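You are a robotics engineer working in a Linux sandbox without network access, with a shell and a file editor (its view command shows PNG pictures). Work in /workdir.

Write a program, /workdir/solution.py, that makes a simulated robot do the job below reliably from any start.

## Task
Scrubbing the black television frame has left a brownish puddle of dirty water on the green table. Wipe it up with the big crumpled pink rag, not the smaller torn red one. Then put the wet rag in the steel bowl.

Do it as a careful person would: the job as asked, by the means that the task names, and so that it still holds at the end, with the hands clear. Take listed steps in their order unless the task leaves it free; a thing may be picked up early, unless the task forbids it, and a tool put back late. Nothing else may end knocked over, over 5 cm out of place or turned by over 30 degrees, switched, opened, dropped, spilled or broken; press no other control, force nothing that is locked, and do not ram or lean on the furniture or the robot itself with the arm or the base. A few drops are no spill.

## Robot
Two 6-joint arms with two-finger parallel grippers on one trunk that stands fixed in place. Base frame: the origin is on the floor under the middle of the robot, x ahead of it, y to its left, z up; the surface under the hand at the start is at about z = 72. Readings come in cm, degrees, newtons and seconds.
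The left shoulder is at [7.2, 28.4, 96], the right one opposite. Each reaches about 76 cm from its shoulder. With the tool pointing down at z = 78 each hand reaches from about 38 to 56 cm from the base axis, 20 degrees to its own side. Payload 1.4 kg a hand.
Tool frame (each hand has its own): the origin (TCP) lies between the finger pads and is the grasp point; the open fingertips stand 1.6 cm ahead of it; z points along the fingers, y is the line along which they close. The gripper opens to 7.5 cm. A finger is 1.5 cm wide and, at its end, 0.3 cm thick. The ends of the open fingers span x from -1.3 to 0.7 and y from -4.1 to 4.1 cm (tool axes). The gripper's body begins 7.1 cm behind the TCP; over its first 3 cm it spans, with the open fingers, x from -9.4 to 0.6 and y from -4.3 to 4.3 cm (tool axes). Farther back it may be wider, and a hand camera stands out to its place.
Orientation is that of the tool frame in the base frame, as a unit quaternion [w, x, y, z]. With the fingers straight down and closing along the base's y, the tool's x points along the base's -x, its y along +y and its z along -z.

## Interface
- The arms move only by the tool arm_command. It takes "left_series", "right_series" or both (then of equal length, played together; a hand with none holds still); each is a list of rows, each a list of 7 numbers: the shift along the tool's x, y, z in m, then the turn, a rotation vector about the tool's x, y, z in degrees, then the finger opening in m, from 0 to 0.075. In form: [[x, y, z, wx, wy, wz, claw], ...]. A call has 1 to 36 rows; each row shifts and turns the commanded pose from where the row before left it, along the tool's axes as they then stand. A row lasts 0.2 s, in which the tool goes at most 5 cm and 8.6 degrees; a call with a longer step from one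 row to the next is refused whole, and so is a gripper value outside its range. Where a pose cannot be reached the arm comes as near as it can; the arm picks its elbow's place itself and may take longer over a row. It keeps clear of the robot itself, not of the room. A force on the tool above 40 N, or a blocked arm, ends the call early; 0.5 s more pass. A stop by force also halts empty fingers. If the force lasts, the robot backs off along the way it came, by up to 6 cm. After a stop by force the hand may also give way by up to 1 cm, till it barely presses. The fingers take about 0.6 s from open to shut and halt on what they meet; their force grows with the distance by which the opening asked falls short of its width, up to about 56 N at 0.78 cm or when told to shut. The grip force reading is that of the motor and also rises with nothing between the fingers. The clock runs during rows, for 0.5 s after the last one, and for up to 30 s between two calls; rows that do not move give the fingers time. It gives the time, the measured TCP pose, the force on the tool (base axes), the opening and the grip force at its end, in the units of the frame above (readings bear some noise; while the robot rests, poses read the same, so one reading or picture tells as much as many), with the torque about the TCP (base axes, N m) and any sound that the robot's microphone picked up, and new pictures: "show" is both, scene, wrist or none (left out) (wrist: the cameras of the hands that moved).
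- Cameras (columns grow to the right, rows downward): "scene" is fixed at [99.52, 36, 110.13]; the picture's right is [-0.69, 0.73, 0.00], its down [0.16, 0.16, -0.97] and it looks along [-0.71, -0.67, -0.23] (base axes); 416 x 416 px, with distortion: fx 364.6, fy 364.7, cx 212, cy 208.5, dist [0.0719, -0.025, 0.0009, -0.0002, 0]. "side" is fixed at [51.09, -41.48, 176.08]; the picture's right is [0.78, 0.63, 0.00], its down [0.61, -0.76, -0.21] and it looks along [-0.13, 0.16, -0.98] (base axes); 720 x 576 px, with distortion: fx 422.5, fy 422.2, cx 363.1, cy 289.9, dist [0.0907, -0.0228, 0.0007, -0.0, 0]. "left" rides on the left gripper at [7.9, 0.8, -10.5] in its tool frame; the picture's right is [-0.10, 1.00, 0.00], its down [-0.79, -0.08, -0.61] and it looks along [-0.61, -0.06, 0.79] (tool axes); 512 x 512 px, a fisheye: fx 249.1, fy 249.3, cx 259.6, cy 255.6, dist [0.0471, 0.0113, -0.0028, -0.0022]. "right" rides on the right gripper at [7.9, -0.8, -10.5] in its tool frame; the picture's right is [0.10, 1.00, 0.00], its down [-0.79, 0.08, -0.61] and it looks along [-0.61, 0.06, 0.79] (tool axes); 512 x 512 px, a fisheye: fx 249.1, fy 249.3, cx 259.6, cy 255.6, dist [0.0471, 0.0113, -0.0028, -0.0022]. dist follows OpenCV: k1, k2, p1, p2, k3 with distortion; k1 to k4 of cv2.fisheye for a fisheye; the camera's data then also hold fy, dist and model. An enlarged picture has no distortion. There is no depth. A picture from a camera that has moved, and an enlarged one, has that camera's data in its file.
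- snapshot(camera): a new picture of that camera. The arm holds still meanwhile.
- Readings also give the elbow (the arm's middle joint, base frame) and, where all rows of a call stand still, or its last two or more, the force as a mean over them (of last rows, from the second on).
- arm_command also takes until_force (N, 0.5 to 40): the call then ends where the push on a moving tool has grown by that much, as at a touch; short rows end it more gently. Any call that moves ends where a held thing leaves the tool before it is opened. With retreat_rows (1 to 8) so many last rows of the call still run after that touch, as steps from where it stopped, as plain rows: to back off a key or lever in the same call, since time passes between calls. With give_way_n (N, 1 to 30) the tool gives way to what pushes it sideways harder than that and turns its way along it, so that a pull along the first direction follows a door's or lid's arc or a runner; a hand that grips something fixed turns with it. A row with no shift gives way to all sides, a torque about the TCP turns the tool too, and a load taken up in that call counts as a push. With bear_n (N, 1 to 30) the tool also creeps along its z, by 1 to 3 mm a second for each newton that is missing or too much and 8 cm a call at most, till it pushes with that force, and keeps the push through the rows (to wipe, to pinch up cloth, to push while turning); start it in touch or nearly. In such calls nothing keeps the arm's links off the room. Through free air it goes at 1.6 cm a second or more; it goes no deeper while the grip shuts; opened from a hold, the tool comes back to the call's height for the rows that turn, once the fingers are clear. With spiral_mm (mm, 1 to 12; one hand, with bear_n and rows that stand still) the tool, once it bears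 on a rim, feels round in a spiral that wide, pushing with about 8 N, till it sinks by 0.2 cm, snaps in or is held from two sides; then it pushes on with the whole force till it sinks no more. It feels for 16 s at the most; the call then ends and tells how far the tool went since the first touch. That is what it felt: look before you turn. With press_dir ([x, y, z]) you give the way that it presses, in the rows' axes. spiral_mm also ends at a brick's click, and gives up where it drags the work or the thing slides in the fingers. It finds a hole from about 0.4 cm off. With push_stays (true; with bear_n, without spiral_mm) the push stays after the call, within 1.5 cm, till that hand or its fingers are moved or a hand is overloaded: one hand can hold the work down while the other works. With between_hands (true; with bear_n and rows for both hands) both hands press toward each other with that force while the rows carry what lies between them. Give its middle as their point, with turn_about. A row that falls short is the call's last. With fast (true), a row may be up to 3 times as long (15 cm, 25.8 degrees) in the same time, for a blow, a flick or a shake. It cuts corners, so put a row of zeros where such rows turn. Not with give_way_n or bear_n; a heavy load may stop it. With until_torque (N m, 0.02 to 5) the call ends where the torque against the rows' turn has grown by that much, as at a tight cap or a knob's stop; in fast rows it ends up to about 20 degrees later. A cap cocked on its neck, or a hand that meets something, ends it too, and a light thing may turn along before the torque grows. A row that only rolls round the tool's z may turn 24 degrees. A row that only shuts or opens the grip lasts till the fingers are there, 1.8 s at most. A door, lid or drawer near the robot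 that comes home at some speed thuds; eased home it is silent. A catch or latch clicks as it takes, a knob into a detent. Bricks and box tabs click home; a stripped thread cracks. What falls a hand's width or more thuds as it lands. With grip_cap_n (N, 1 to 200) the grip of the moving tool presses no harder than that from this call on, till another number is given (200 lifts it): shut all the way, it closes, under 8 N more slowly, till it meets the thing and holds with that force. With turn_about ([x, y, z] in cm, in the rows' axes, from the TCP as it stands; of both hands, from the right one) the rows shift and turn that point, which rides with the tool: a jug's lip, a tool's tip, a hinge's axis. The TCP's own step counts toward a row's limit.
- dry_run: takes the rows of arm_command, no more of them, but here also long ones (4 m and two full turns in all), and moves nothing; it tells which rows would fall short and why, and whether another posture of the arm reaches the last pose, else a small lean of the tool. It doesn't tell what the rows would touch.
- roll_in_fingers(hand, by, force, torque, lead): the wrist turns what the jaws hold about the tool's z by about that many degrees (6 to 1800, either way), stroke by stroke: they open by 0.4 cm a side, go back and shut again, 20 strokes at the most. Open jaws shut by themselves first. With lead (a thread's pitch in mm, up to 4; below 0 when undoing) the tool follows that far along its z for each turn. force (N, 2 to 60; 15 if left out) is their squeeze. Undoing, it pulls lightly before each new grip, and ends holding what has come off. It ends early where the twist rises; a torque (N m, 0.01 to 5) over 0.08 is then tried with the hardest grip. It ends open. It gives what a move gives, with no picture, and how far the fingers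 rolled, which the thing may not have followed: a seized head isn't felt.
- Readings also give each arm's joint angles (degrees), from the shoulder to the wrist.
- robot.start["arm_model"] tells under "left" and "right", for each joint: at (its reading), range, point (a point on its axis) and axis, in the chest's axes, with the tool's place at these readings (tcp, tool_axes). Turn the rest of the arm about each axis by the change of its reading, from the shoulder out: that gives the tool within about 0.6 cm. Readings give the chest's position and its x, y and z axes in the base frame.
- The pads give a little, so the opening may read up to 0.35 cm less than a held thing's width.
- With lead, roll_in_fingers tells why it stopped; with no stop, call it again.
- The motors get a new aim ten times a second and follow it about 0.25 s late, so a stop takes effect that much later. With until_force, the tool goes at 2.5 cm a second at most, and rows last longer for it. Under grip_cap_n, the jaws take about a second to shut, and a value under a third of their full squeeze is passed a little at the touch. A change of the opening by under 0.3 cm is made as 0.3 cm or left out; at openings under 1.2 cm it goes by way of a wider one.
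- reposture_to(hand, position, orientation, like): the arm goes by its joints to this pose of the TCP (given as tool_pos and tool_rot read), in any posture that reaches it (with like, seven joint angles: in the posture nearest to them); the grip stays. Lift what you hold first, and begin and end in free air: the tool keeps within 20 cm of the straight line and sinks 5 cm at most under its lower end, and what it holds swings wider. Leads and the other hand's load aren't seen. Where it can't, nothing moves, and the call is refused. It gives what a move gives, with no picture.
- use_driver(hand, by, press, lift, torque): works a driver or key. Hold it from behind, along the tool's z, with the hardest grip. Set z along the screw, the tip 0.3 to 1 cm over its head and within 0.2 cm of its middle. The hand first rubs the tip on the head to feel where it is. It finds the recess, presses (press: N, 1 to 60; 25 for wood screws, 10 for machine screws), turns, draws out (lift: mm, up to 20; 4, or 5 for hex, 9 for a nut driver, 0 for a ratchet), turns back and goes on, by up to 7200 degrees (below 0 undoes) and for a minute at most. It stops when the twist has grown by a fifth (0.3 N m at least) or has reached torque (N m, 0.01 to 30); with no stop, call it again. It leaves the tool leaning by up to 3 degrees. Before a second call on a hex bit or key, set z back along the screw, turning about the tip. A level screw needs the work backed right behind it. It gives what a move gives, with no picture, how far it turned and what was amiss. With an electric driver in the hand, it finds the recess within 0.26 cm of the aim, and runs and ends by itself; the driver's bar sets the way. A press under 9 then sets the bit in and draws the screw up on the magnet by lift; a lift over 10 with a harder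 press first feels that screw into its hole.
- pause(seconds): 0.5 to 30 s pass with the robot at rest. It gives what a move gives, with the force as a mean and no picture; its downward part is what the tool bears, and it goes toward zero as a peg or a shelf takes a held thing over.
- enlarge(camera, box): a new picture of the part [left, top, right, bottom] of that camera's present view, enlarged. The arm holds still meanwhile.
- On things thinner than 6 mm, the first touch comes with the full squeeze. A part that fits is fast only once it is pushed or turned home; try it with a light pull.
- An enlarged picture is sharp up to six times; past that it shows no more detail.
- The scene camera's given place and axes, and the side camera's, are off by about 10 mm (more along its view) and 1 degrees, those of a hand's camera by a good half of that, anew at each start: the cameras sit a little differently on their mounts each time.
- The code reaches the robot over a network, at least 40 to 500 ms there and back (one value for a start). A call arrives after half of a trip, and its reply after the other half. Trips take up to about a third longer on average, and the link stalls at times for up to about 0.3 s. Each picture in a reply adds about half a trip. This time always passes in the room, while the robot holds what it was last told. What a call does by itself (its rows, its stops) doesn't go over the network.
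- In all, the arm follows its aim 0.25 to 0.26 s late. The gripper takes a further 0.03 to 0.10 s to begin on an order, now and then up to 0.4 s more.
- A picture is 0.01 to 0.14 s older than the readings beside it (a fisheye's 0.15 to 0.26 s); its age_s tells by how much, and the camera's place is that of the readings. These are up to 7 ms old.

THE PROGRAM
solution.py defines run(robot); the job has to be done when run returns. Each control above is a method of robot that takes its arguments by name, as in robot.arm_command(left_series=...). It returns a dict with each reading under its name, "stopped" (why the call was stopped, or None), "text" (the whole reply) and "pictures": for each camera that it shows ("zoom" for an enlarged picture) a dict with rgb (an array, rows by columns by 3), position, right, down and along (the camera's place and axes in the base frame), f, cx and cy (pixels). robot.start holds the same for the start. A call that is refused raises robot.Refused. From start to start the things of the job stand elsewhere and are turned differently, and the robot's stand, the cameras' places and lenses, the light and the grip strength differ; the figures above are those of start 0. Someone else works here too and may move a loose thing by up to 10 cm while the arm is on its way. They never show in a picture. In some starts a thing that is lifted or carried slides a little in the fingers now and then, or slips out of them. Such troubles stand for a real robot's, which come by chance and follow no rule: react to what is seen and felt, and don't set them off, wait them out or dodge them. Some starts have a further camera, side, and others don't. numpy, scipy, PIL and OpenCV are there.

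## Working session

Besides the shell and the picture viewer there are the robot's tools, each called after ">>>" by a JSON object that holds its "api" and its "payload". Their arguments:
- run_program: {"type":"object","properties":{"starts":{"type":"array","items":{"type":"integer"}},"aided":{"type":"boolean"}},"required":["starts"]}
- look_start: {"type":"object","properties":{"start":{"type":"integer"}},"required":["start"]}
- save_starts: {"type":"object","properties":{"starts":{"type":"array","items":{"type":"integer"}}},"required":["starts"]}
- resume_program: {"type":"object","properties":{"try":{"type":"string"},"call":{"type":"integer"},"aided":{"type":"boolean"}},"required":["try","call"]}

Start 0 reads:
time_s: 0.0
left_tool_pos: [27.07, -3.71, 94.13]
left_tool_rot: [0.002, 0.001, 1.0, -0.005]
left_force: [-0.8, 1.7, 0.6]
left_wrist_torque: [0.0, 0.01, -0.03]
left_width: 7.52
left_gripper_force: 0.0
left_joint angles: [52.9, 34.0, 0.0, 69.1, 76.3, 89.8, 52.7]
left_elbow: [16.1, 16.6, 117.91]
right_tool_pos: [27.75, -40.03, 96.24]
right_tool_rot: [0.003, 0.001, 1.0, 0.003]
right_force: [-0.2, -0.2, 0.0]
right_wrist_torque: [-0.01, 0.0, -0.03]
right_width: 7.52
right_gripper_force: 0.1
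right_joint angles: [-21.3, 1.7, 0.0, 106.8, 71.3, 89.6, -21.2]
right_elbow: [8.59, -30.98, 122.41]
chest position: [-0.0, -0.01, 96.0]
chest axes: [[1.0, 0.0002, 0.0], [-0.0002, 1.0, 0.0], [0.0, 0.0, 1.0]]
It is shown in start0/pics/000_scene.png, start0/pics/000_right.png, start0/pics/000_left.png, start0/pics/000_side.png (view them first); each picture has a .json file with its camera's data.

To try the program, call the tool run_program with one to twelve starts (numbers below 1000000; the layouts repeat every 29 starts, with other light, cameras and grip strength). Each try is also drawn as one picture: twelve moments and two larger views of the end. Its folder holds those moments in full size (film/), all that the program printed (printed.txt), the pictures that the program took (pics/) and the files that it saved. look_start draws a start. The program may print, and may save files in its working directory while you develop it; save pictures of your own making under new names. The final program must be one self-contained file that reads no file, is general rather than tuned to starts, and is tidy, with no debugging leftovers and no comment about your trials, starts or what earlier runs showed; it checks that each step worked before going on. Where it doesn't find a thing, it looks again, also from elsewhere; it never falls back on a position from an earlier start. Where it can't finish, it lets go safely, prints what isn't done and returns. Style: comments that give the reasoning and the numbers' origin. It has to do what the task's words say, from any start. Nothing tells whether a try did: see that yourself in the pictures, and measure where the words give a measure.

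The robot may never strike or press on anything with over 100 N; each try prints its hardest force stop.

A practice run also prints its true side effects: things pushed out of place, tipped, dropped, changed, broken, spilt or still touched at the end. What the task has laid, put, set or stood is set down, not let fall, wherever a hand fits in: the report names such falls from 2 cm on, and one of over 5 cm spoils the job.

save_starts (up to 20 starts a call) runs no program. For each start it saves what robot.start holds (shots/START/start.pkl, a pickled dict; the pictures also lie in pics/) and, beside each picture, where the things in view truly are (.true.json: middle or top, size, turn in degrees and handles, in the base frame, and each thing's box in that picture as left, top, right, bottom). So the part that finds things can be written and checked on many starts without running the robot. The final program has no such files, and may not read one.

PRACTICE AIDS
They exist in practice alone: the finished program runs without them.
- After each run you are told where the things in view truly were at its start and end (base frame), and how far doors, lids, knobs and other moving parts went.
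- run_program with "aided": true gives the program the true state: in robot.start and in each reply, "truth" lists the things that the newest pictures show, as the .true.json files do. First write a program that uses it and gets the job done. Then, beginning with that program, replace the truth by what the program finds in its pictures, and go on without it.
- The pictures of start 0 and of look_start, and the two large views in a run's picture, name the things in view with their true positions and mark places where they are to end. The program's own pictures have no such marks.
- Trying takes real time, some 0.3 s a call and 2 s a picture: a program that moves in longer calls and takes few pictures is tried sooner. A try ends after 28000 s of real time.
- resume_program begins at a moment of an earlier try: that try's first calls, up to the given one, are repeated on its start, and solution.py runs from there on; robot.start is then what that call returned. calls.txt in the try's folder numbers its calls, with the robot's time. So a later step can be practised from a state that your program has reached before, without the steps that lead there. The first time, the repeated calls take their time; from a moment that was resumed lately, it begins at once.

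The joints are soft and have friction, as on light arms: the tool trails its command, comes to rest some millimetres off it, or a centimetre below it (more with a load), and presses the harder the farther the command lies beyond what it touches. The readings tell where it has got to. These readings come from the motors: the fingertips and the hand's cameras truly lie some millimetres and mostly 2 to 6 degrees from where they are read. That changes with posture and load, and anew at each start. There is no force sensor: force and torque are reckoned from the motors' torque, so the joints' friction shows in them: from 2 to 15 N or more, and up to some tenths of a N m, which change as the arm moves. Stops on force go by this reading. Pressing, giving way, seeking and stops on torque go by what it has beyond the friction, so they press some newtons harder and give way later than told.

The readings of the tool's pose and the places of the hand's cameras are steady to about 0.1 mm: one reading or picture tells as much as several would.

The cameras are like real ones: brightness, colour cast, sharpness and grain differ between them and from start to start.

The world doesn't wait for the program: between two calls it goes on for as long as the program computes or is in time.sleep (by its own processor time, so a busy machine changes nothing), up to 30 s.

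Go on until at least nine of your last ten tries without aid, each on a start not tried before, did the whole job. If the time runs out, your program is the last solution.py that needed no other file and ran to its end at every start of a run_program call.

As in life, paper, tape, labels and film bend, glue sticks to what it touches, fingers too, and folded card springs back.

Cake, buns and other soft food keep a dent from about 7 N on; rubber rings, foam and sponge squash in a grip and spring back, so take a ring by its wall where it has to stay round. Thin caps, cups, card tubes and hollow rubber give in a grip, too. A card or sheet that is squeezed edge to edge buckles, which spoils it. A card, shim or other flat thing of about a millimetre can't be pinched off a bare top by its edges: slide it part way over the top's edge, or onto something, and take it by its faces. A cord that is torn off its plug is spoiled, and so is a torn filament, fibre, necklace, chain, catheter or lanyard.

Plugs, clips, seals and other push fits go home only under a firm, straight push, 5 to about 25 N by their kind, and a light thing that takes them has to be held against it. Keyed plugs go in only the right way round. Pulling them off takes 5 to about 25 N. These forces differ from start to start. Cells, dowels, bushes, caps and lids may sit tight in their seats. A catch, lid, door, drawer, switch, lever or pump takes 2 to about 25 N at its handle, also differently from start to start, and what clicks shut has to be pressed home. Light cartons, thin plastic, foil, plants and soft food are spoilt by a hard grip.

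```bash
cd /workdir; ls -laR . | head -60; cat start0/pics/*.json; nproc; free -g; python3 -c "import cv2, numpy, scipy; print(cv2.__version__, numpy.__version__, scipy.__version__)"
```

```text
.:
total 16
drwxr-xr-x  4 agent agent 4096 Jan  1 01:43 .
drwxr-xr-x 22 root  root  4096 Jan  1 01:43 ..
drwxr-xr-x  2 agent agent 4096 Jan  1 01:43 pics
drwxr-xr-x  3 agent agent 4096 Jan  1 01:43 start0

./pics:
total 8
drwxr-xr-x 2 agent agent 4096 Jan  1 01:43 .
drwxr-xr-x 4 agent agent 4096 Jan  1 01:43 ..

./start0:
total 12
drwxr-xr-x 3 agent agent 4096 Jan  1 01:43 .
drwxr-xr-x 4 agent agent 4096 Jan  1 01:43 ..
drwxr-xr-x 2 agent agent 4096 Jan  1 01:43 pics

./start0/pics:
total 1580
drwxr-xr-x 2 agent agent   4096 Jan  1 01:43 .
drwxr-xr-x 3 agent agent   4096 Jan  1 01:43 ..
-rw-r--r-- 1 agent agent    273 Jan  1  1970 000_left.json
-rw-r--r-- 1 agent agent 387169 Jan  1  1970 000_left.png
-rw-r--r-- 1 agent agent    273 Jan  1  1970 000_right.json
-rw-r--r-- 1 agent agent 335162 Jan  1  1970 000_right.png
-rw-r--r-- 1 agent agent    273 Jan  1  1970 000_scene.json
-rw-r--r-- 1 agent agent 253443 Jan  1  1970 000_scene.png
-rw-r--r-- 1 agent agent    271 Jan  1  1970 000_side.json
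-rw-r--r-- 1 agent agent 613480 Jan  1  1970 000_side.png
{"position": [19.03, -2.9, 104.59], "right": [0.0986, 0.995, -0.0104], "down": [0.7845, -0.0713, 0.6161], "along": [0.6123, -0.0689, -0.7876], "f": 249.1, "cx": 259.6, "cy": 255.6, "fy": 249.3, "dist": [0.0471, 0.0113, -0.0028, -0.0022], "model": "fisheye", "age_s": 0.195}{"position": [19.79, -40.86, 106.61], "right": [-0.0977, 0.9952, 0.0042], "down": [0.7836, 0.0744, 0.6169], "along": [0.6136, 0.0636, -0.787], "f": 249.1, "cx": 259.6, "cy": 255.6, "fy": 249.3, "dist": [0.0471, 0.0113, -0.0028, -0.0022], "model": "fisheye", "age_s": 0.223}{"position": [99.52, 36.0, 110.13], "right": [-0.6859, 0.7277, 0.0], "down": [0.1646, 0.1552, -0.9741], "along": [-0.7088, -0.6681, -0.2262], "f": 364.6, "cx": 212.0, "cy": 208.5, "fy": 364.7, "dist": [0.0719, -0.025, 0.0009, -0.0002, 0], "model": "radial", "age_s": 0.021}{"position": [51.09, -41.48, 176.08], "right": [0.7805, 0.6252, 0.0], "down": [0.6116, -0.7635, -0.2075], "along": [-0.1297, 0.162, -0.9782], "f": 422.5, "cx": 363.1, "cy": 289.9, "fy": 422.2, "dist": [0.0907, -0.0228, 0.0007, -0.0, 0], "model": "radial", "age_s": 0.043}2
               total        used        free      shared  buff/cache   available
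Mem:               3           0           3           0           0           3
Swap:              0           0           0
4.12.0 2.3.5 1.16.1
```

View /workdir/start0/pics/000_scene.png

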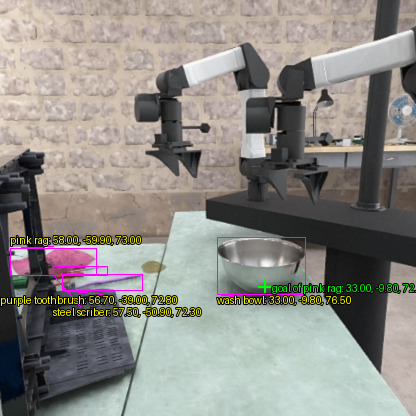

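View /workdir/start0/pics/000_side.png

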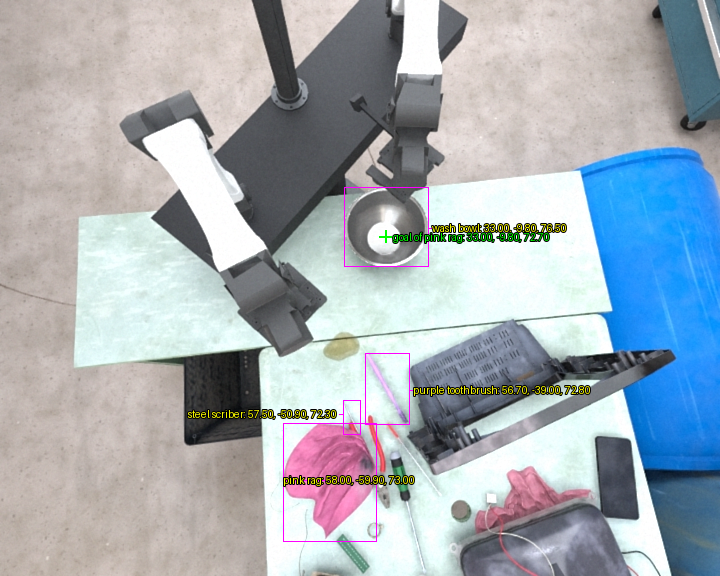

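View /workdir/start0/pics/000_left.png

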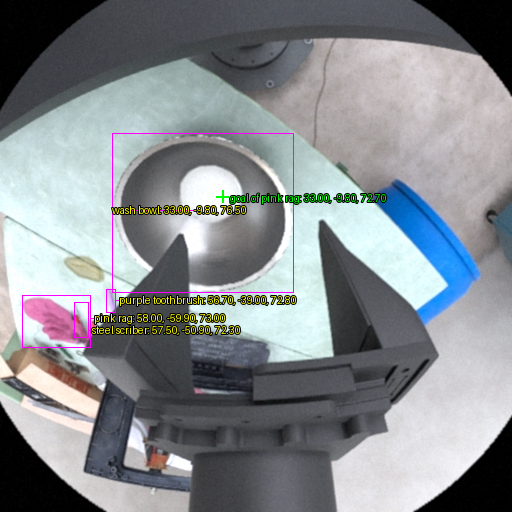

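View /workdir/start0/pics/000_right.png

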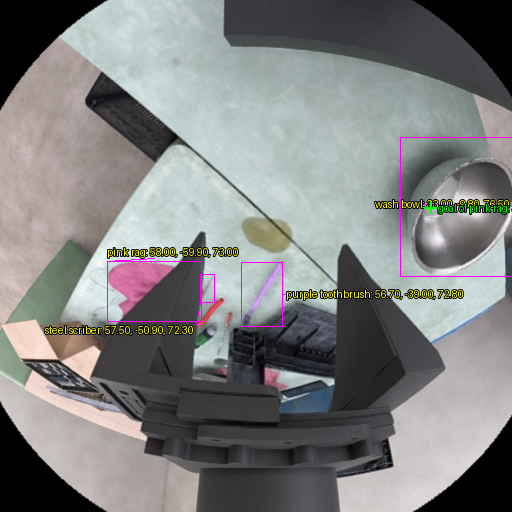

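>>> {"api": "save_starts", "payload": {"starts": [0,1,2,3,4,5,6,7,8,9,10,11,12,13,14,15,16,17,18,19]}}

```text
shots/0: start.pkl, pics/000_scene.true.json, pics/000_right.true.json, pics/000_left.true.json, pics/000_side.true.json
shots/1: start.pkl, pics/000_scene.true.json, pics/000_right.true.json, pics/000_left.true.json, pics/000_side.true.json
shots/2: start.pkl, pics/000_scene.true.json, pics/000_right.true.json, pics/000_left.true.json, pics/000_side.true.json
shots/3: start.pkl, pics/000_scene.true.json, pics/000_right.true.json, pics/000_left.true.json, pics/000_side.true.json
shots/4: start.pkl, pics/000_scene.true.json, pics/000_right.true.json, pics/000_left.true.json, pics/000_side.true.json
shots/5: start.pkl, pics/000_scene.true.json, pics/000_right.true.json, pics/000_left.true.json, pics/000_side.true.json
shots/6: start.pkl, pics/000_scene.true.json, pics/000_right.true.json, pics/000_left.true.json, pics/000_side.true.json
shots/7: start.pkl, pics/000_scene.true.json, pics/000_right.true.json, pics/000_left.true.json, pics/000_side.true.json
shots/8: start.pkl, pics/000_scene.true.json, pics/000_right.true.json, pics/000_left.true.json, pics/000_side.true.json
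shots/9: start.pkl, pics/000_scene.true.json, pics/000_right.true.json, pics/000_left.true.json, pics/000_side.true.json
shots/10: start.pkl, pics/000_scene.true.json, pics/000_right.true.json, pics/000_left.true.json, pics/000_side.true.json
shots/11: start.pkl, pics/000_scene.true.json, pics/000_right.true.json, pics/000_left.true.json, pics/000_side.true.json
shots/12: start.pkl, pics/000_scene.true.json, pics/000_right.true.json, pics/000_left.true.json, pics/000_side.true.json
shots/13: start.pkl, pics/000_scene.true.json, pics/000_right.true.json, pics/000_left.true.json, pics/000_side.true.json
shots/14: start.pkl, pics/000_scene.true.json, pics/000_right.true.json, pics/000_left.true.json, pics/000_side.true.json
shots/15: start.pkl, pics/000_scene.true.json, pics/000_right.true.json, pics/000_left.true.json, pics/000_side.true.json
shots/16: start.pkl, pics/000_scene.true.json, pics/000_right.true.json, pics/000_left.true.json, pics/000_side.true.json
shots/17: start.pkl, pics/000_scene.true.json, pics/000_right.true.json, pics/000_left.true.json, pics/000_side.true.json
shots/18: start.pkl, pics/000_scene.true.json, pics/000_right.true.json, pics/000_left.true.json, pics/000_side.true.json
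shots/19: start.pkl, pics/000_scene.true.json, pics/000_right.true.json, pics/000_left.true.json, pics/000_side.true.json
```

```bash
cd /workdir; ls shots/0 shots/0/pics; cat shots/0/pics/000_side.true.json; echo; python3 -c "
import pickle
d=pickle.load(open('shots/0/start.pkl','rb'))
for k,v in d.items():
    if k=='pictures':
        for c,p in v.items(): print(c,{a:(b if a!='rgb' else b.shape) for a,b in p.items()})
    else: print(k,':',v)
"
```

```text
shots/0:
pics
start.pkl

shots/0/pics:
000_left.json
000_left.png
000_left.true.json
000_right.json
000_right.png
000_right.true.json
000_scene.json
000_scene.png
000_scene.true.json
000_side.json
000_side.png
000_side.true.json
{"time_s": 0.0, "things": [{"name": "pink rag", "centre": [58.0, -59.9, 73.0], "corners": [[66.2, -72.8, 72.1], [66.1, -54.8, 73.1], [49.4, -55.3, 72.1], [50.4, -68.5, 72.1]], "top_z": 75.4, "own_corners": [[58.8, -51.2, 72.6], [48.7, -63.5, 72.1], [66.2, -72.8, 72.1], [68.1, -59.3, 72.1]], "lies_open": 0.77, "box": [283, 423, 376, 541]}, {"name": "wash bowl", "centre": [33.0, -9.8, 76.5], "size": [20.0, 19.7, 9.0], "yaw": -32.0, "tilt": 0, "foot_top_z": [72.0, 81.0], "box": [344, 187, 428, 266]}, {"name": "purple toothbrush", "centre": [56.7, -39.0, 72.8], "size": [18.6, 1.2, 1.6], "yaw": -21.0, "tilt": 0, "foot_top_z": [72.0, 73.5], "box": [365, 353, 409, 424]}, {"name": "steel scriber", "centre": [57.5, -50.9, 72.3], "size": [15.5, 0.6, 0.6], "yaw": -24.0, "tilt": 19, "foot_top_z": [71.9, 72.7], "box": [343, 400, 360, 434]}]}
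stopped : None
text : time_s: 0.0
left_tool_pos: [27.07, -3.71, 94.13]
left_tool_rot: [0.002, 0.001, 1.0, -0.005]
left_force: [-0.8, 1.7, 0.6]
left_wrist_torque: [0.0, 0.01, -0.03]
left_width: 7.52
left_gripper_force: 0.0
left_joint angles: [52.9, 34.0, 0.0, 69.1, 76.3, 89.8, 52.7]
left_elbow: [16.1, 16.6, 117.91]
right_tool_pos: [27.75, -40.03, 96.24]
right_tool_rot: [0.003, 0.001, 1.0, 0.003]
right_force: [-0.2, -0.2, 0.0]
right_wrist_torque: [-0.01, 0.0, -0.03]
right_width: 7.52
right_gripper_force: 0.1
right_joint angles: [-21.3, 1.7, 0.0, 106.8, 71.3, 89.6, -21.2]
right_elbow: [8.59, -30.98, 122.41]
chest position: [-0.0, -0.01, 96.0]
chest axes: [[1.0, 0.0002, 0.0], [-0.0002, 1.0, 0.0], [0.0, 0.0, 1.0]]
time_s : 0.0
left_tool_pos : [27.07, -3.71, 94.13]
left_tool_rot : [0.002, 0.001, 1.0, -0.005]
left_force : [-0.8, 1.7, 0.6]
left_wrist_torque : [0.0, 0.01, -0.03]
left_width : 7.52
left_gripper_force : 0.0
left_joint angles : [52.9, 34.0, 0.0, 69.1, 76.3, 89.8, 52.7]
left_elbow : [16.1, 16.6, 117.91]
right_tool_pos : [27.75, -40.03, 96.24]
right_tool_rot : [0.003, 0.001, 1.0, 0.003]
right_force : [-0.2, -0.2, 0.0]
right_wrist_torque : [-0.01, 0.0, -0.03]
right_width : 7.52
right_gripper_force : 0.1
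right_joint angles : [-21.3, 1.7, 0.0, 106.8, 71.3, 89.6, -21.2]
right_elbow : [8.59, -30.98, 122.41]
chest position : [-0.0, -0.01, 96.0]
chest axes : [[1.0, 0.0002, 0.0], [-0.0002, 1.0, 0.0], [0.0, 0.0, 1.0]]
scene {'position': array([ 99.52,  36.  , 110.13]), 'right': array([-0.6859,  0.7277,  0.    ]), 'down': array([ 0.1646,  0.1552, -0.9741]), 'along': array([-0.7088, -0.6681, -0.2262]), 'f': 364.6, 'cx': 212.0, 'cy': 208.5, 'fy': 364.7, 'dist': array([ 0.0719, -0.025 ,  0.0009, -0.0002,  0.    ]), 'model': 'radial', 'age_s': 0.021, 'rgb': (416, 416, 3)}
right {'position': array([ 19.79, -40.86, 106.61]), 'right': array([-0.0977,  0.9952,  0.0042]), 'down': array([0.7836, 0.0744, 0.6169]), 'along': array([ 0.6136,  0.0636, -0.787 ]), 'f': 249.1, 'cx': 259.6, 'cy': 255.6, 'fy': 249.3, 'dist': array([ 0.0471,  0.0113, -0.0028, -0.0022]), 'model': 'fisheye', 'age_s': 0.223, 'rgb': (512, 512, 3)}
left {'position': array([ 19.03,  -2.9 , 104.59]), 'right': array([ 0.0986,  0.995 , -0.0104]), 'down': array([ 0.7845, -0.0713,  0.6161]), 'along': array([ 0.6123, -0.0689, -0.7876]), 'f': 249.1, 'cx': 259.6, 'cy': 255.6, 'fy': 249.3, 'dist': array([ 0.0471,  0.0113, -0.0028, -0.0022]), 'model': 'fisheye', 'age_s': 0.195, 'rgb': (512, 512, 3)}
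side {'position': array([ 51.09, -41.48, 176.08]), 'right': array([0.7805, 0.6252, 0.    ]), 'down': array([ 0.6116, -0.7635, -0.2075]), 'along': array([-0.1297,  0.162 , -0.9782]), 'f': 422.5, 'cx': 363.1, 'cy': 289.9, 'fy': 422.2, 'dist': array([ 0.0907, -0.0228,  0.0007, -0.    ,  0.    ]), 'model': 'radial', 'age_s': 0.043, 'rgb': (576, 720, 3)}
arm_model : {'left': {'at': [52.89, 34.05, 0.0, 69.06, 76.28, 89.82, 52.73], 'range': [[-148.0, 173.0], [-88.0, 118.0], [0.0, 0.0], [2.0, 175.0], [-88.0, 88.0], [2.0, 178.0], [-118.0, 118.0]], 'point': [[6.0, 30.0, -4.09], [7.2, 28.4, 0.0], [7.2, 28.4, 0.0], [16.12, 16.62, 21.87], [31.34, -3.5, 22.16], [33.77, -6.71, 14.81], [31.4, -3.6, 11.23]], 'axis': [[0.0, 0.0, -1.0], [0.7975, 0.6034, 0.0], [0.0, 0.0, 0.0], [0.7975, 0.6034, 0.0], [0.7975, 0.6034, 0.0], [0.6033, -0.7974, 0.0107], [-0.0039, 0.0105, 0.9999]], 'slides': [False, False, False, False, False, False, False], 'tcp': [27.06, -3.72, -1.88], 'tool_axes': [[-1.0, 0.0027, -0.0039], [0.0028, 0.9999, -0.0105], [0.0039, -0.0105, -0.9999]]}, 'right': {'at': [-21.27, 1.73, 0.0, 106.8, 71.28, 89.62, -21.18], 'range': [[-148.0, 173.0], [-88.0, 118.0], [0.0, 0.0], [2.0, 175.0], [-88.0, 88.0], [2.0, 178.0], [-118.0, 118.0]], 'point': [[6.0, -30.0, -4.09], [7.86, -30.72, 0.0], [7.86, -30.72, 0.0], [8.61, -31.01, 26.39], [32.03, -40.13, 24.29], [35.73, -41.58, 16.9], [32.07, -40.13, 13.36]], 'axis': [[0.0, 0.0, 1.0], [0.3628, 0.9319, 0.0], [0.0, 0.0, 0.0], [0.3628, 0.9319, 0.0], [0.3628, 0.9319, 0.0], [-0.9319, 0.3628, -0.0033], [0.0054, 0.0049, -1.0]], 'slides': [False, False, False, False, False, False, False], 'tcp': [27.74, -40.05, 0.24], 'tool_axes': [[-1.0, 0.0017, -0.0054], [0.0016, 1.0, 0.0049], [0.0054, 0.0049, -1.0]]}}
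```

>>> {"api": "save_starts", "payload": {"starts": [20,21,22,23,24,25,26,27,28]}}

```text
shots/20: start.pkl, pics/000_scene.true.json, pics/000_right.true.json, pics/000_left.true.json, pics/000_side.true.json
shots/21: start.pkl, pics/000_scene.true.json, pics/000_right.true.json, pics/000_left.true.json, pics/000_side.true.json
shots/22: start.pkl, pics/000_scene.true.json, pics/000_right.true.json, pics/000_left.true.json, pics/000_side.true.json
shots/23: start.pkl, pics/000_scene.true.json, pics/000_right.true.json, pics/000_left.true.json, pics/000_side.true.json
shots/24: start.pkl, pics/000_scene.true.json, pics/000_right.true.json, pics/000_left.true.json, pics/000_side.true.json
shots/25: start.pkl, pics/000_scene.true.json, pics/000_right.true.json, pics/000_left.true.json, pics/000_side.true.json
shots/26: start.pkl, pics/000_scene.true.json, pics/000_right.true.json, pics/000_left.true.json, pics/000_side.true.json
shots/27: start.pkl, pics/000_scene.true.json, pics/000_right.true.json, pics/000_left.true.json, pics/000_side.true.json
shots/28: start.pkl, pics/000_scene.true.json, pics/000_right.true.json, pics/000_left.true.json, pics/000_side.true.json
```

```bash
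cd /workdir; python3 -c "
import pickle,json,glob,os
for s in range(29):
    if not os.path.exists(f'shots/{s}/start.pkl'): continue
    d=pickle.load(open(f'shots/{s}/start.pkl','rb'))
    th={}
    for f in glob.glob(f'shots/{s}/pics/*.true.json'):
        for t in json.load(open(f))['things']: th[t['name']]=t
    print(s,list(d['pictures']),'L',d['left_tool_pos'],'R',d['right_tool_pos'],d['chest position'])
    for n,t in th.items(): print('     ',n,t['centre'],t.get('size'),t.get('yaw'),t.get('top_z'),t.get('lies_open'),t.get('foot_top_z'))
"
```

```text
0 ['scene', 'right', 'left', 'side'] L [27.07, -3.71, 94.13] R [27.75, -40.03, 96.24] [-0.0, -0.01, 96.0]
      pink rag [58.0, -59.9, 73.0] None None 75.4 0.77 None
      wash bowl [33.0, -9.8, 76.5] [20.0, 19.7, 9.0] -32.0 None None [72.0, 81.0]
      purple toothbrush [56.7, -39.0, 72.8] [18.6, 1.2, 1.6] -21.0 None None [72.0, 73.5]
      steel scriber [57.5, -50.9, 72.3] [15.5, 0.6, 0.6] -24.0 None None [71.9, 72.7]
1 ['scene', 'right', 'left', 'side'] L [27.36, -0.12, 94.02] R [25.98, -29.74, 96.11] [-0.02, 0.01, 96.01]
      pink rag [65.1, -45.8, 73.0] None None 75.4 0.77 None
      wash bowl [42.1, 2.1, 76.5] [20.0, 19.7, 9.0] -42.0 None None [72.0, 81.0]
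2 ['scene', 'right', 'left', 'side'] L [26.96, -3.75, 94.16] R [27.12, -37.19, 93.84] [-0.0, -0.01, 96.0]
      pink rag [72.1, -45.8, 73.0] None None 75.4 0.77 None
      wash bowl [35.8, -9.3, 76.5] [20.0, 19.7, 9.0] -40.0 None None [72.0, 81.0]
3 ['scene', 'right', 'left', 'side'] L [26.84, -4.62, 96.35] R [24.35, -30.74, 100.86] [-0.01, -0.01, 96.0]
      pink rag [61.5, -49.3, 73.0] None None 75.4 0.77 None
      wash bowl [37.8, -3.5, 76.5] [20.0, 19.7, 9.0] -22.0 None None [72.0, 81.0]
4 ['scene', 'right', 'left', 'side'] L [27.13, 2.76, 94.0] R [30.15, -25.44, 93.87] [-0.0, -0.0, 96.0]
      pink rag [68.6, -42.2, 73.0] None None 75.4 0.77 None
      wash bowl [38.6, -3.7, 76.5] [20.0, 19.7, 9.0] -70.0 None None [72.0, 81.0]
      purple toothbrush [67.3, -21.4, 72.8] [18.6, 1.2, 1.6] -21.0 None None [72.0, 73.5]
5 ['scene', 'right', 'left', 'side'] L [26.83, -5.08, 94.19] R [28.02, -38.6, 97.09] [0.01, 0.01, 96.01]
      pink rag [65.1, -45.8, 73.0] None None 75.4 0.77 None
      wash bowl [32.0, -8.3, 76.5] [20.0, 19.7, 9.0] 117.0 None None [72.0, 81.0]
6 ['scene', 'right', 'left', 'side'] L [26.91, -5.15, 94.09] R [27.25, -34.23, 96.08] [-0.0, 0.0, 96.02]
      pink rag [68.6, -49.3, 73.0] None None 75.4 0.77 None
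      wash bowl [37.8, -8.8, 76.5] [20.0, 19.7, 9.0] 52.0 None None [72.0, 81.0]
7 ['scene', 'right', 'left', 'side'] L [26.88, -4.51, 94.13] R [28.32, -31.99, 96.06] [0.0, 0.01, 96.01]
      pink rag [68.6, -49.3, 73.0] None None 75.4 0.77 None
      wash bowl [29.1, -17.3, 76.5] [20.0, 19.7, 9.0] -49.0 None None [72.0, 81.0]
8 ['scene', 'right', 'left', 'side'] L [27.34, 1.61, 94.01] R [31.22, -42.53, 99.57] [-0.01, -0.01, 96.0]
      pink rag [65.1, -45.8, 73.0] None None 75.4 0.77 None
      wash bowl [43.4, -4.5, 76.5] [20.0, 19.7, 9.0] -131.0 None None [72.0, 81.0]
      white offcut of wire [60.0, -58.4, 72.1] None None 72.1 None None
      steel scriber [64.6, -36.8, 72.3] [15.5, 0.6, 0.6] -24.0 None None [71.9, 72.7]
9 ['scene', 'right', 'left', 'side'] L [27.08, -3.4, 94.19] R [30.71, -37.32, 100.41] [-0.0, 0.02, 96.0]
      pink rag [61.5, -49.3, 73.0] None None 75.4 0.77 None
      wash bowl [31.5, -11.3, 76.5] [20.0, 19.7, 9.0] 55.0 None None [72.0, 81.0]
      purple toothbrush [60.2, -28.4, 72.8] [18.6, 1.2, 1.6] -21.0 None None [72.0, 73.5]
      steel scriber [61.0, -40.3, 72.3] [15.5, 0.6, 0.6] -24.0 None None [71.9, 72.7]
10 ['scene', 'right', 'left', 'side'] L [27.36, -0.46, 94.0] R [25.65, -29.72, 101.19] [0.01, -0.01, 96.01]
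      pink rag [65.1, -45.8, 73.0] None None 75.4 0.77 None
      wash bowl [41.2, -5.5, 76.5] [20.0, 19.7, 9.0] 64.0 None None [72.0, 81.0]
11 ['scene', 'right', 'left', 'side'] L [27.32, 1.78, 93.98] R [29.59, -36.16, 97.69] [0.01, 0.01, 95.99]
      pink rag [72.1, -45.8, 73.0] None None 75.4 0.77 None
      wash bowl [42.3, -7.5, 76.5] [20.0, 19.7, 9.0] 51.0 None None [72.0, 81.0]
12 ['scene', 'right', 'left', 'side'] L [26.9, -4.39, 96.33] R [30.82, -37.89, 97.84] [0.01, -0.01, 95.98]
      pink rag [58.0, -59.9, 73.0] None None 75.4 0.77 None
      wash bowl [30.0, -12.0, 76.5] [20.0, 19.7, 9.0] -78.0 None None [72.0, 81.0]
      purple toothbrush [56.7, -39.0, 72.8] [18.6, 1.2, 1.6] -21.0 None None [72.0, 73.5]
      steel scriber [57.5, -50.9, 72.3] [15.5, 0.6, 0.6] -24.0 None None [71.9, 72.7]
      small red screwdriver [71.3, -47.4, 72.6] [19.4, 1.4, 1.2] -13.0 None None [72.0, 73.2]
      pliers handle [63.7, -54.8, 72.6] None None None None None
13 ['scene', 'right', 'left', 'side'] L [27.38, 0.79, 94.0] R [38.62, -37.25, 93.81] [-0.0, 0.0, 96.02]
      pink rag [72.1, -45.8, 73.0] None None 75.4 0.77 None
      wash bowl [34.4, -7.0, 76.5] [20.0, 19.7, 9.0] 7.0 None None [72.0, 81.0]
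      steel scriber [71.6, -36.8, 72.3] [15.5, 0.6, 0.6] -24.0 None None [71.9, 72.7]
      purple toothbrush [70.8, -24.9, 72.8] [18.6, 1.2, 1.6] -21.0 None None [72.0, 73.5]
      white offcut of wire [67.0, -58.4, 72.1] None None 72.1 None None
      pliers handle [77.8, -40.6, 72.6] None None None None None
14 ['scene', 'right', 'left', 'side'] L [27.15, 37.06, 93.85] R [26.97, 1.79, 93.89] [0.0, -0.01, 95.99]
      pink rag [74.1, 43.9, 73.0] None None 75.4 0.77 None
      wash bowl [34.9, 7.4, 76.5] [20.0, 19.7, 9.0] 118.0 None None [72.0, 81.0]
      television front frame [36.6, 57.7, 88.4] [44.2, 16.4, 32.9] -26.0 None None [72.0, 104.9]
      purple toothbrush [53.2, 42.5, 72.8] [18.6, 1.2, 1.6] 69.0 None None [72.0, 73.5]
      television volume up key [39.7, 63.5, 74.4] None None None None None
      television channel down key [41.4, 62.6, 74.4] None None None None None
      television volume down key [38.0, 64.3, 74.4] None None None None None
      television channel up key [43.1, 61.8, 74.4] None None None None None
      television menu key [36.3, 65.1, 74.4] None None None None None
      television power key [34.6, 66.0, 74.4] None None None None None
      small red screwdriver [61.5, 57.1, 72.6] [19.4, 1.4, 1.2] 77.0 None None [72.0, 73.2]
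      steel scriber [65.1, 43.4, 72.3] [15.5, 0.6, 0.6] 66.0 None None [71.9, 72.7]
15 ['scene', 'right', 'left', 'side'] L [27.16, 0.11, 93.92] R [33.98, -37.62, 93.87] [0.01, -0.01, 96.0]
      pink rag [65.1, -45.8, 73.0] None None 75.4 0.77 None
      wash bowl [31.7, -16.5, 76.5] [20.0, 19.7, 9.0] 56.0 None None [72.0, 81.0]
      steel scriber [64.6, -36.8, 72.3] [15.5, 0.6, 0.6] -24.0 None None [71.9, 72.7]
      purple toothbrush [63.8, -24.9, 72.8] [18.6, 1.2, 1.6] -21.0 None None [72.0, 73.5]
      white offcut of wire [60.0, -58.4, 72.1] None None 72.1 None None
      pliers handle [70.8, -40.6, 72.6] None None None None None
      red pliers [72.4, -39.1, 72.6] [19.1, 4.2, 1.2] -32.0 None None [72.0, 73.2]
      small red screwdriver [78.3, -33.3, 72.6] [19.4, 1.4, 1.2] -13.0 None None [72.0, 73.2]
16 ['scene', 'right', 'left', 'side'] L [27.36, -1.34, 94.03] R [23.28, -34.68, 93.8] [0.0, 0.01, 95.99]
      pink rag [68.6, -49.3, 73.0] None None 75.4 0.77 None
      wash bowl [37.7, -6.7, 76.5] [20.0, 19.7, 9.0] -96.0 None None [72.0, 81.0]
17 ['scene', 'right', 'left', 'side'] L [27.23, -1.87, 94.03] R [27.34, -28.48, 98.63] [-0.01, 0.01, 96.0]
      pink rag [72.1, -45.8, 73.0] None None 75.4 0.77 None
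      wash bowl [38.3, -8.1, 76.5] [20.0, 19.7, 9.0] 153.0 None None [72.0, 81.0]
18 ['scene', 'right', 'left', 'side'] L [27.34, 0.1, 93.99] R [25.89, -38.27, 96.1] [0.0, 0.01, 95.99]
      pink rag [65.1, -52.8, 73.0] None None 75.4 0.77 None
      wash bowl [30.7, -13.3, 76.5] [20.0, 19.7, 9.0] -4.0 None None [72.0, 81.0]
19 ['scene', 'right', 'left', 'side'] L [27.34, 1.45, 93.98] R [31.52, -29.71, 96.49] [0.02, -0.01, 96.01]
      pink rag [65.1, -45.8, 73.0] None None 75.4 0.77 None
      wash bowl [40.4, -3.7, 76.5] [20.0, 19.7, 9.0] -143.0 None None [72.0, 81.0]
      purple toothbrush [63.8, -24.9, 72.8] [18.6, 1.2, 1.6] -21.0 None None [72.0, 73.5]
      steel scriber [64.6, -36.8, 72.3] [15.5, 0.6, 0.6] -24.0 None None [71.9, 72.7]
20 ['scene', 'right', 'left', 'side'] L [27.1, -2.53, 94.1] R [25.16, -30.14, 100.79] [-0.0, 0.01, 95.99]
      pink rag [72.1, -45.8, 73.0] None None 75.4 0.77 None
      wash bowl [30.6, -13.4, 76.5] [20.0, 19.7, 9.0] 108.0 None None [72.0, 81.0]
21 ['scene', 'right', 'left', 'side'] L [27.36, 0.44, 93.99] R [31.35, -39.96, 101.45] [-0.01, -0.01, 96.0]
      pink rag [72.1, -45.8, 73.0] None None 75.4 0.77 None
      wash bowl [35.5, -8.5, 76.5] [20.0, 19.7, 9.0] 25.0 None None [72.0, 81.0]
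22 ['scene', 'right', 'left', 'side'] L [35.23, 41.83, 93.91] R [26.89, 4.3, 93.94] [0.01, -0.03, 96.0]
      pink rag [67.0, 50.9, 73.0] None None 75.4 0.77 None
      wash bowl [28.4, 11.3, 76.5] [20.0, 19.7, 9.0] -70.0 None None [72.0, 81.0]
      purple toothbrush [46.1, 49.6, 72.8] [18.6, 1.2, 1.6] 69.0 None None [72.0, 73.5]
      television front frame [29.5, 64.8, 88.4] [44.2, 16.4, 32.9] -26.0 None None [72.0, 104.9]
      small red screwdriver [54.5, 64.2, 72.6] [19.4, 1.4, 1.2] 77.0 None None [72.0, 73.2]
      steel scriber [58.0, 50.4, 72.3] [15.5, 0.6, 0.6] 66.0 None None [71.9, 72.7]
      television channel up key [36.0, 68.8, 74.4] None None None None None
      television channel down key [34.3, 69.7, 74.4] None None None None None
      television volume up key [32.6, 70.5, 74.4] None None None None None
      television volume down key [30.9, 71.4, 74.4] None None None None None
      red pliers [60.3, 58.2, 72.6] [19.1, 4.2, 1.2] 58.0 None None [72.0, 73.2]
      television menu key [29.2, 72.2, 74.4] None None None None None
      pliers handle [61.8, 56.6, 72.6] None None None None None
      television power key [27.5, 73.1, 74.4] None None None None None
      green screwdriver [63.5, 69.7, 73.3] [24.5, 2.5, 2.5] 53.0 None None [72.0, 74.5]
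23 ['scene', 'right', 'left', 'side'] L [27.09, 1.85, 97.23] R [31.74, -29.14, 101.51] [0.01, 0.0, 96.0]
      pink rag [72.1, -45.8, 73.0] None None 75.4 0.77 None
      wash bowl [39.6, 0.6, 76.5] [20.0, 19.7, 9.0] -92.0 None None [72.0, 81.0]
24 ['scene', 'right', 'left', 'side'] L [27.34, -2.19, 94.05] R [30.21, -37.33, 93.85] [0.0, 0.01, 95.97]
      pink rag [68.6, -42.2, 73.0] None None 75.4 0.77 None
      wash bowl [38.7, -5.6, 76.5] [20.0, 19.7, 9.0] 40.0 None None [72.0, 81.0]
      white offcut of wire [63.5, -54.8, 72.1] None None 72.1 None None
      steel scriber [68.1, -33.2, 72.3] [15.5, 0.6, 0.6] -24.0 None None [71.9, 72.7]
25 ['scene', 'right', 'left', 'side'] L [26.84, -5.35, 94.15] R [25.84, -39.33, 93.83] [-0.01, -0.0, 96.0]
      pink rag [61.5, -49.3, 73.0] None None 75.4 0.77 None
      wash bowl [30.7, -8.5, 76.5] [20.0, 19.7, 9.0] -11.0 None None [72.0, 81.0]
      purple toothbrush [60.2, -28.4, 72.8] [18.6, 1.2, 1.6] -21.0 None None [72.0, 73.5]
      steel scriber [61.0, -40.3, 72.3] [15.5, 0.6, 0.6] -24.0 None None [71.9, 72.7]
      white offcut of wire [56.4, -61.9, 72.1] None None 72.1 None None
26 ['scene', 'right', 'left', 'side'] L [27.29, -2.11, 94.08] R [30.48, -42.75, 101.85] [0.02, 0.0, 96.02]
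      pink rag [61.5, -49.3, 73.0] None None 75.4 0.77 None
      wash bowl [31.3, -21.2, 76.5] [20.0, 19.7, 9.0] -21.0 None None [72.0, 81.0]
      steel scriber [61.0, -40.3, 72.3] [15.5, 0.6, 0.6] -24.0 None None [71.9, 72.7]
      white offcut of wire [56.4, -61.9, 72.1] None None 72.1 None None
      purple toothbrush [60.2, -28.4, 72.8] [18.6, 1.2, 1.6] -21.0 None None [72.0, 73.5]
27 ['scene', 'right', 'left', 'side'] L [27.2, -1.03, 97.51] R [33.25, -35.46, 96.41] [-0.01, -0.0, 96.01]
      pink rag [65.1, -52.8, 73.0] None None 75.4 0.77 None
      wash bowl [33.0, -9.0, 76.5] [20.0, 19.7, 9.0] -131.0 None None [72.0, 81.0]
      purple toothbrush [63.8, -32.0, 72.8] [18.6, 1.2, 1.6] -21.0 None None [72.0, 73.5]
      steel scriber [64.6, -43.9, 72.3] [15.5, 0.6, 0.6] -24.0 None None [71.9, 72.7]
28 ['scene', 'right', 'left', 'side'] L [27.36, -1.18, 94.01] R [27.61, -37.23, 93.83] [-0.02, 0.01, 95.99]
      pink rag [65.1, -45.8, 73.0] None None 75.4 0.77 None
      wash bowl [34.8, -10.5, 76.5] [20.0, 19.7, 9.0] -103.0 None None [72.0, 81.0]
      steel scriber [64.6, -36.8, 72.3] [15.5, 0.6, 0.6] -24.0 None None [71.9, 72.7]
      purple toothbrush [63.8, -24.9, 72.8] [18.6, 1.2, 1.6] -21.0 None None [72.0, 73.5]
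      white offcut of wire [60.0, -58.4, 72.1] None None 72.1 None None
```

```bash
cd /workdir; mkdir -p dev; cat > dev/mont.py <<'E'
import pickle,cv2,numpy as np,sys
def load(s): return pickle.load(open(f'/workdir/shots/{s}/start.pkl','rb'))
def mont(ims,cols,path,w=None):
    if w: ims=[cv2.resize(i,(w,int(w*i.shape[0]/i.shape[1])),interpolation=cv2.INTER_AREA) for i in ims]
    H=max(i.shape[0] for i in ims);W=max(i.shape[1] for i in ims)
    rows=(len(ims)+cols-1)//cols
    M=np.zeros((rows*H,cols*W,3),np.uint8)
    for k,i in enumerate(ims):
        M[k//cols*H:k//cols*H+i.shape[0],k%cols*W:k%cols*W+i.shape[1]]=i
    cv2.imwrite(path,M[:,:,::-1])
if __name__=='__main__':
    cam=sys.argv[1]; ss=[int(a) for a in sys.argv[2:]]
    ims=[]
    for s in ss:
        i=load(s)['pictures'][cam]['rgb'].copy(); cv2.putText(i,str(s),(5,30),0,1,(255,255,0),2); ims.append(i)
    mont(ims,4,'/workdir/dev/m.png',480)
E
python3 dev/mont.py side 1 2 3 4 7 12 13 14 20 22 23 26
```

```text
(no output)
```

View /workdir/dev/m.png

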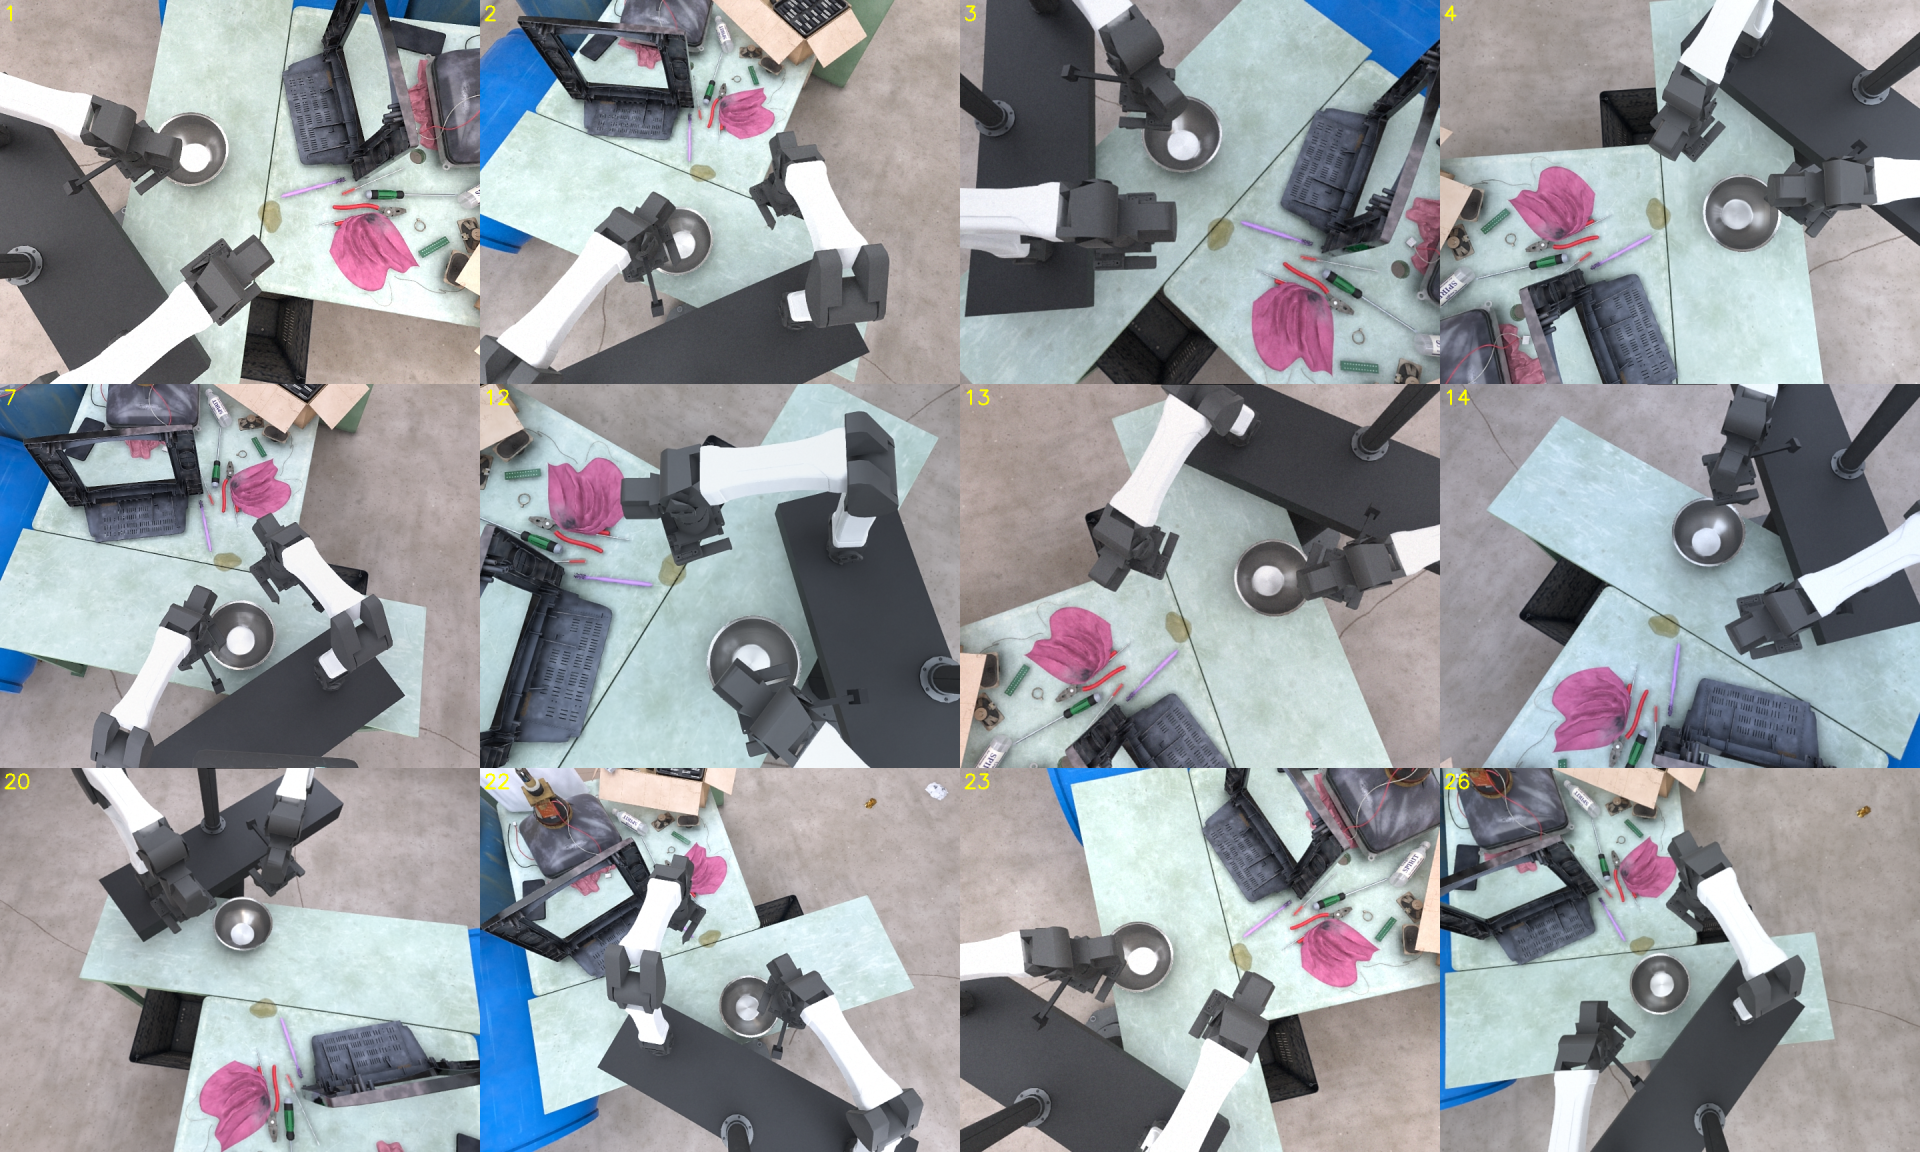

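```bash
cd /workdir; python3 dev/mont.py scene 1 2 3 4 7 12 13 14 20 22 23 26; cp dev/m.png dev/m_scene.png; python3 - <<'E'
import sys; sys.path.insert(0,'dev')
from mont import *
ims=[]
for s in [1,2,3,4,7,12,13,14,20,22,23,26]:
    i=load(s)['pictures']['left' if s in (14,22) else 'right']['rgb'].copy(); cv2.putText(i,str(s),(5,30),0,1,(255,255,0),2); ims.append(i)
mont(ims,4,'dev/m_wrist.png',480)
i=load(3)['pictures']['side']['rgb'][280:576,330:720]
cv2.imwrite('dev/z.png',cv2.resize(i,None,fx=3,fy=3,interpolation=cv2.INTER_CUBIC)[:,:,::-1])
E
```

```text
(no output)
```

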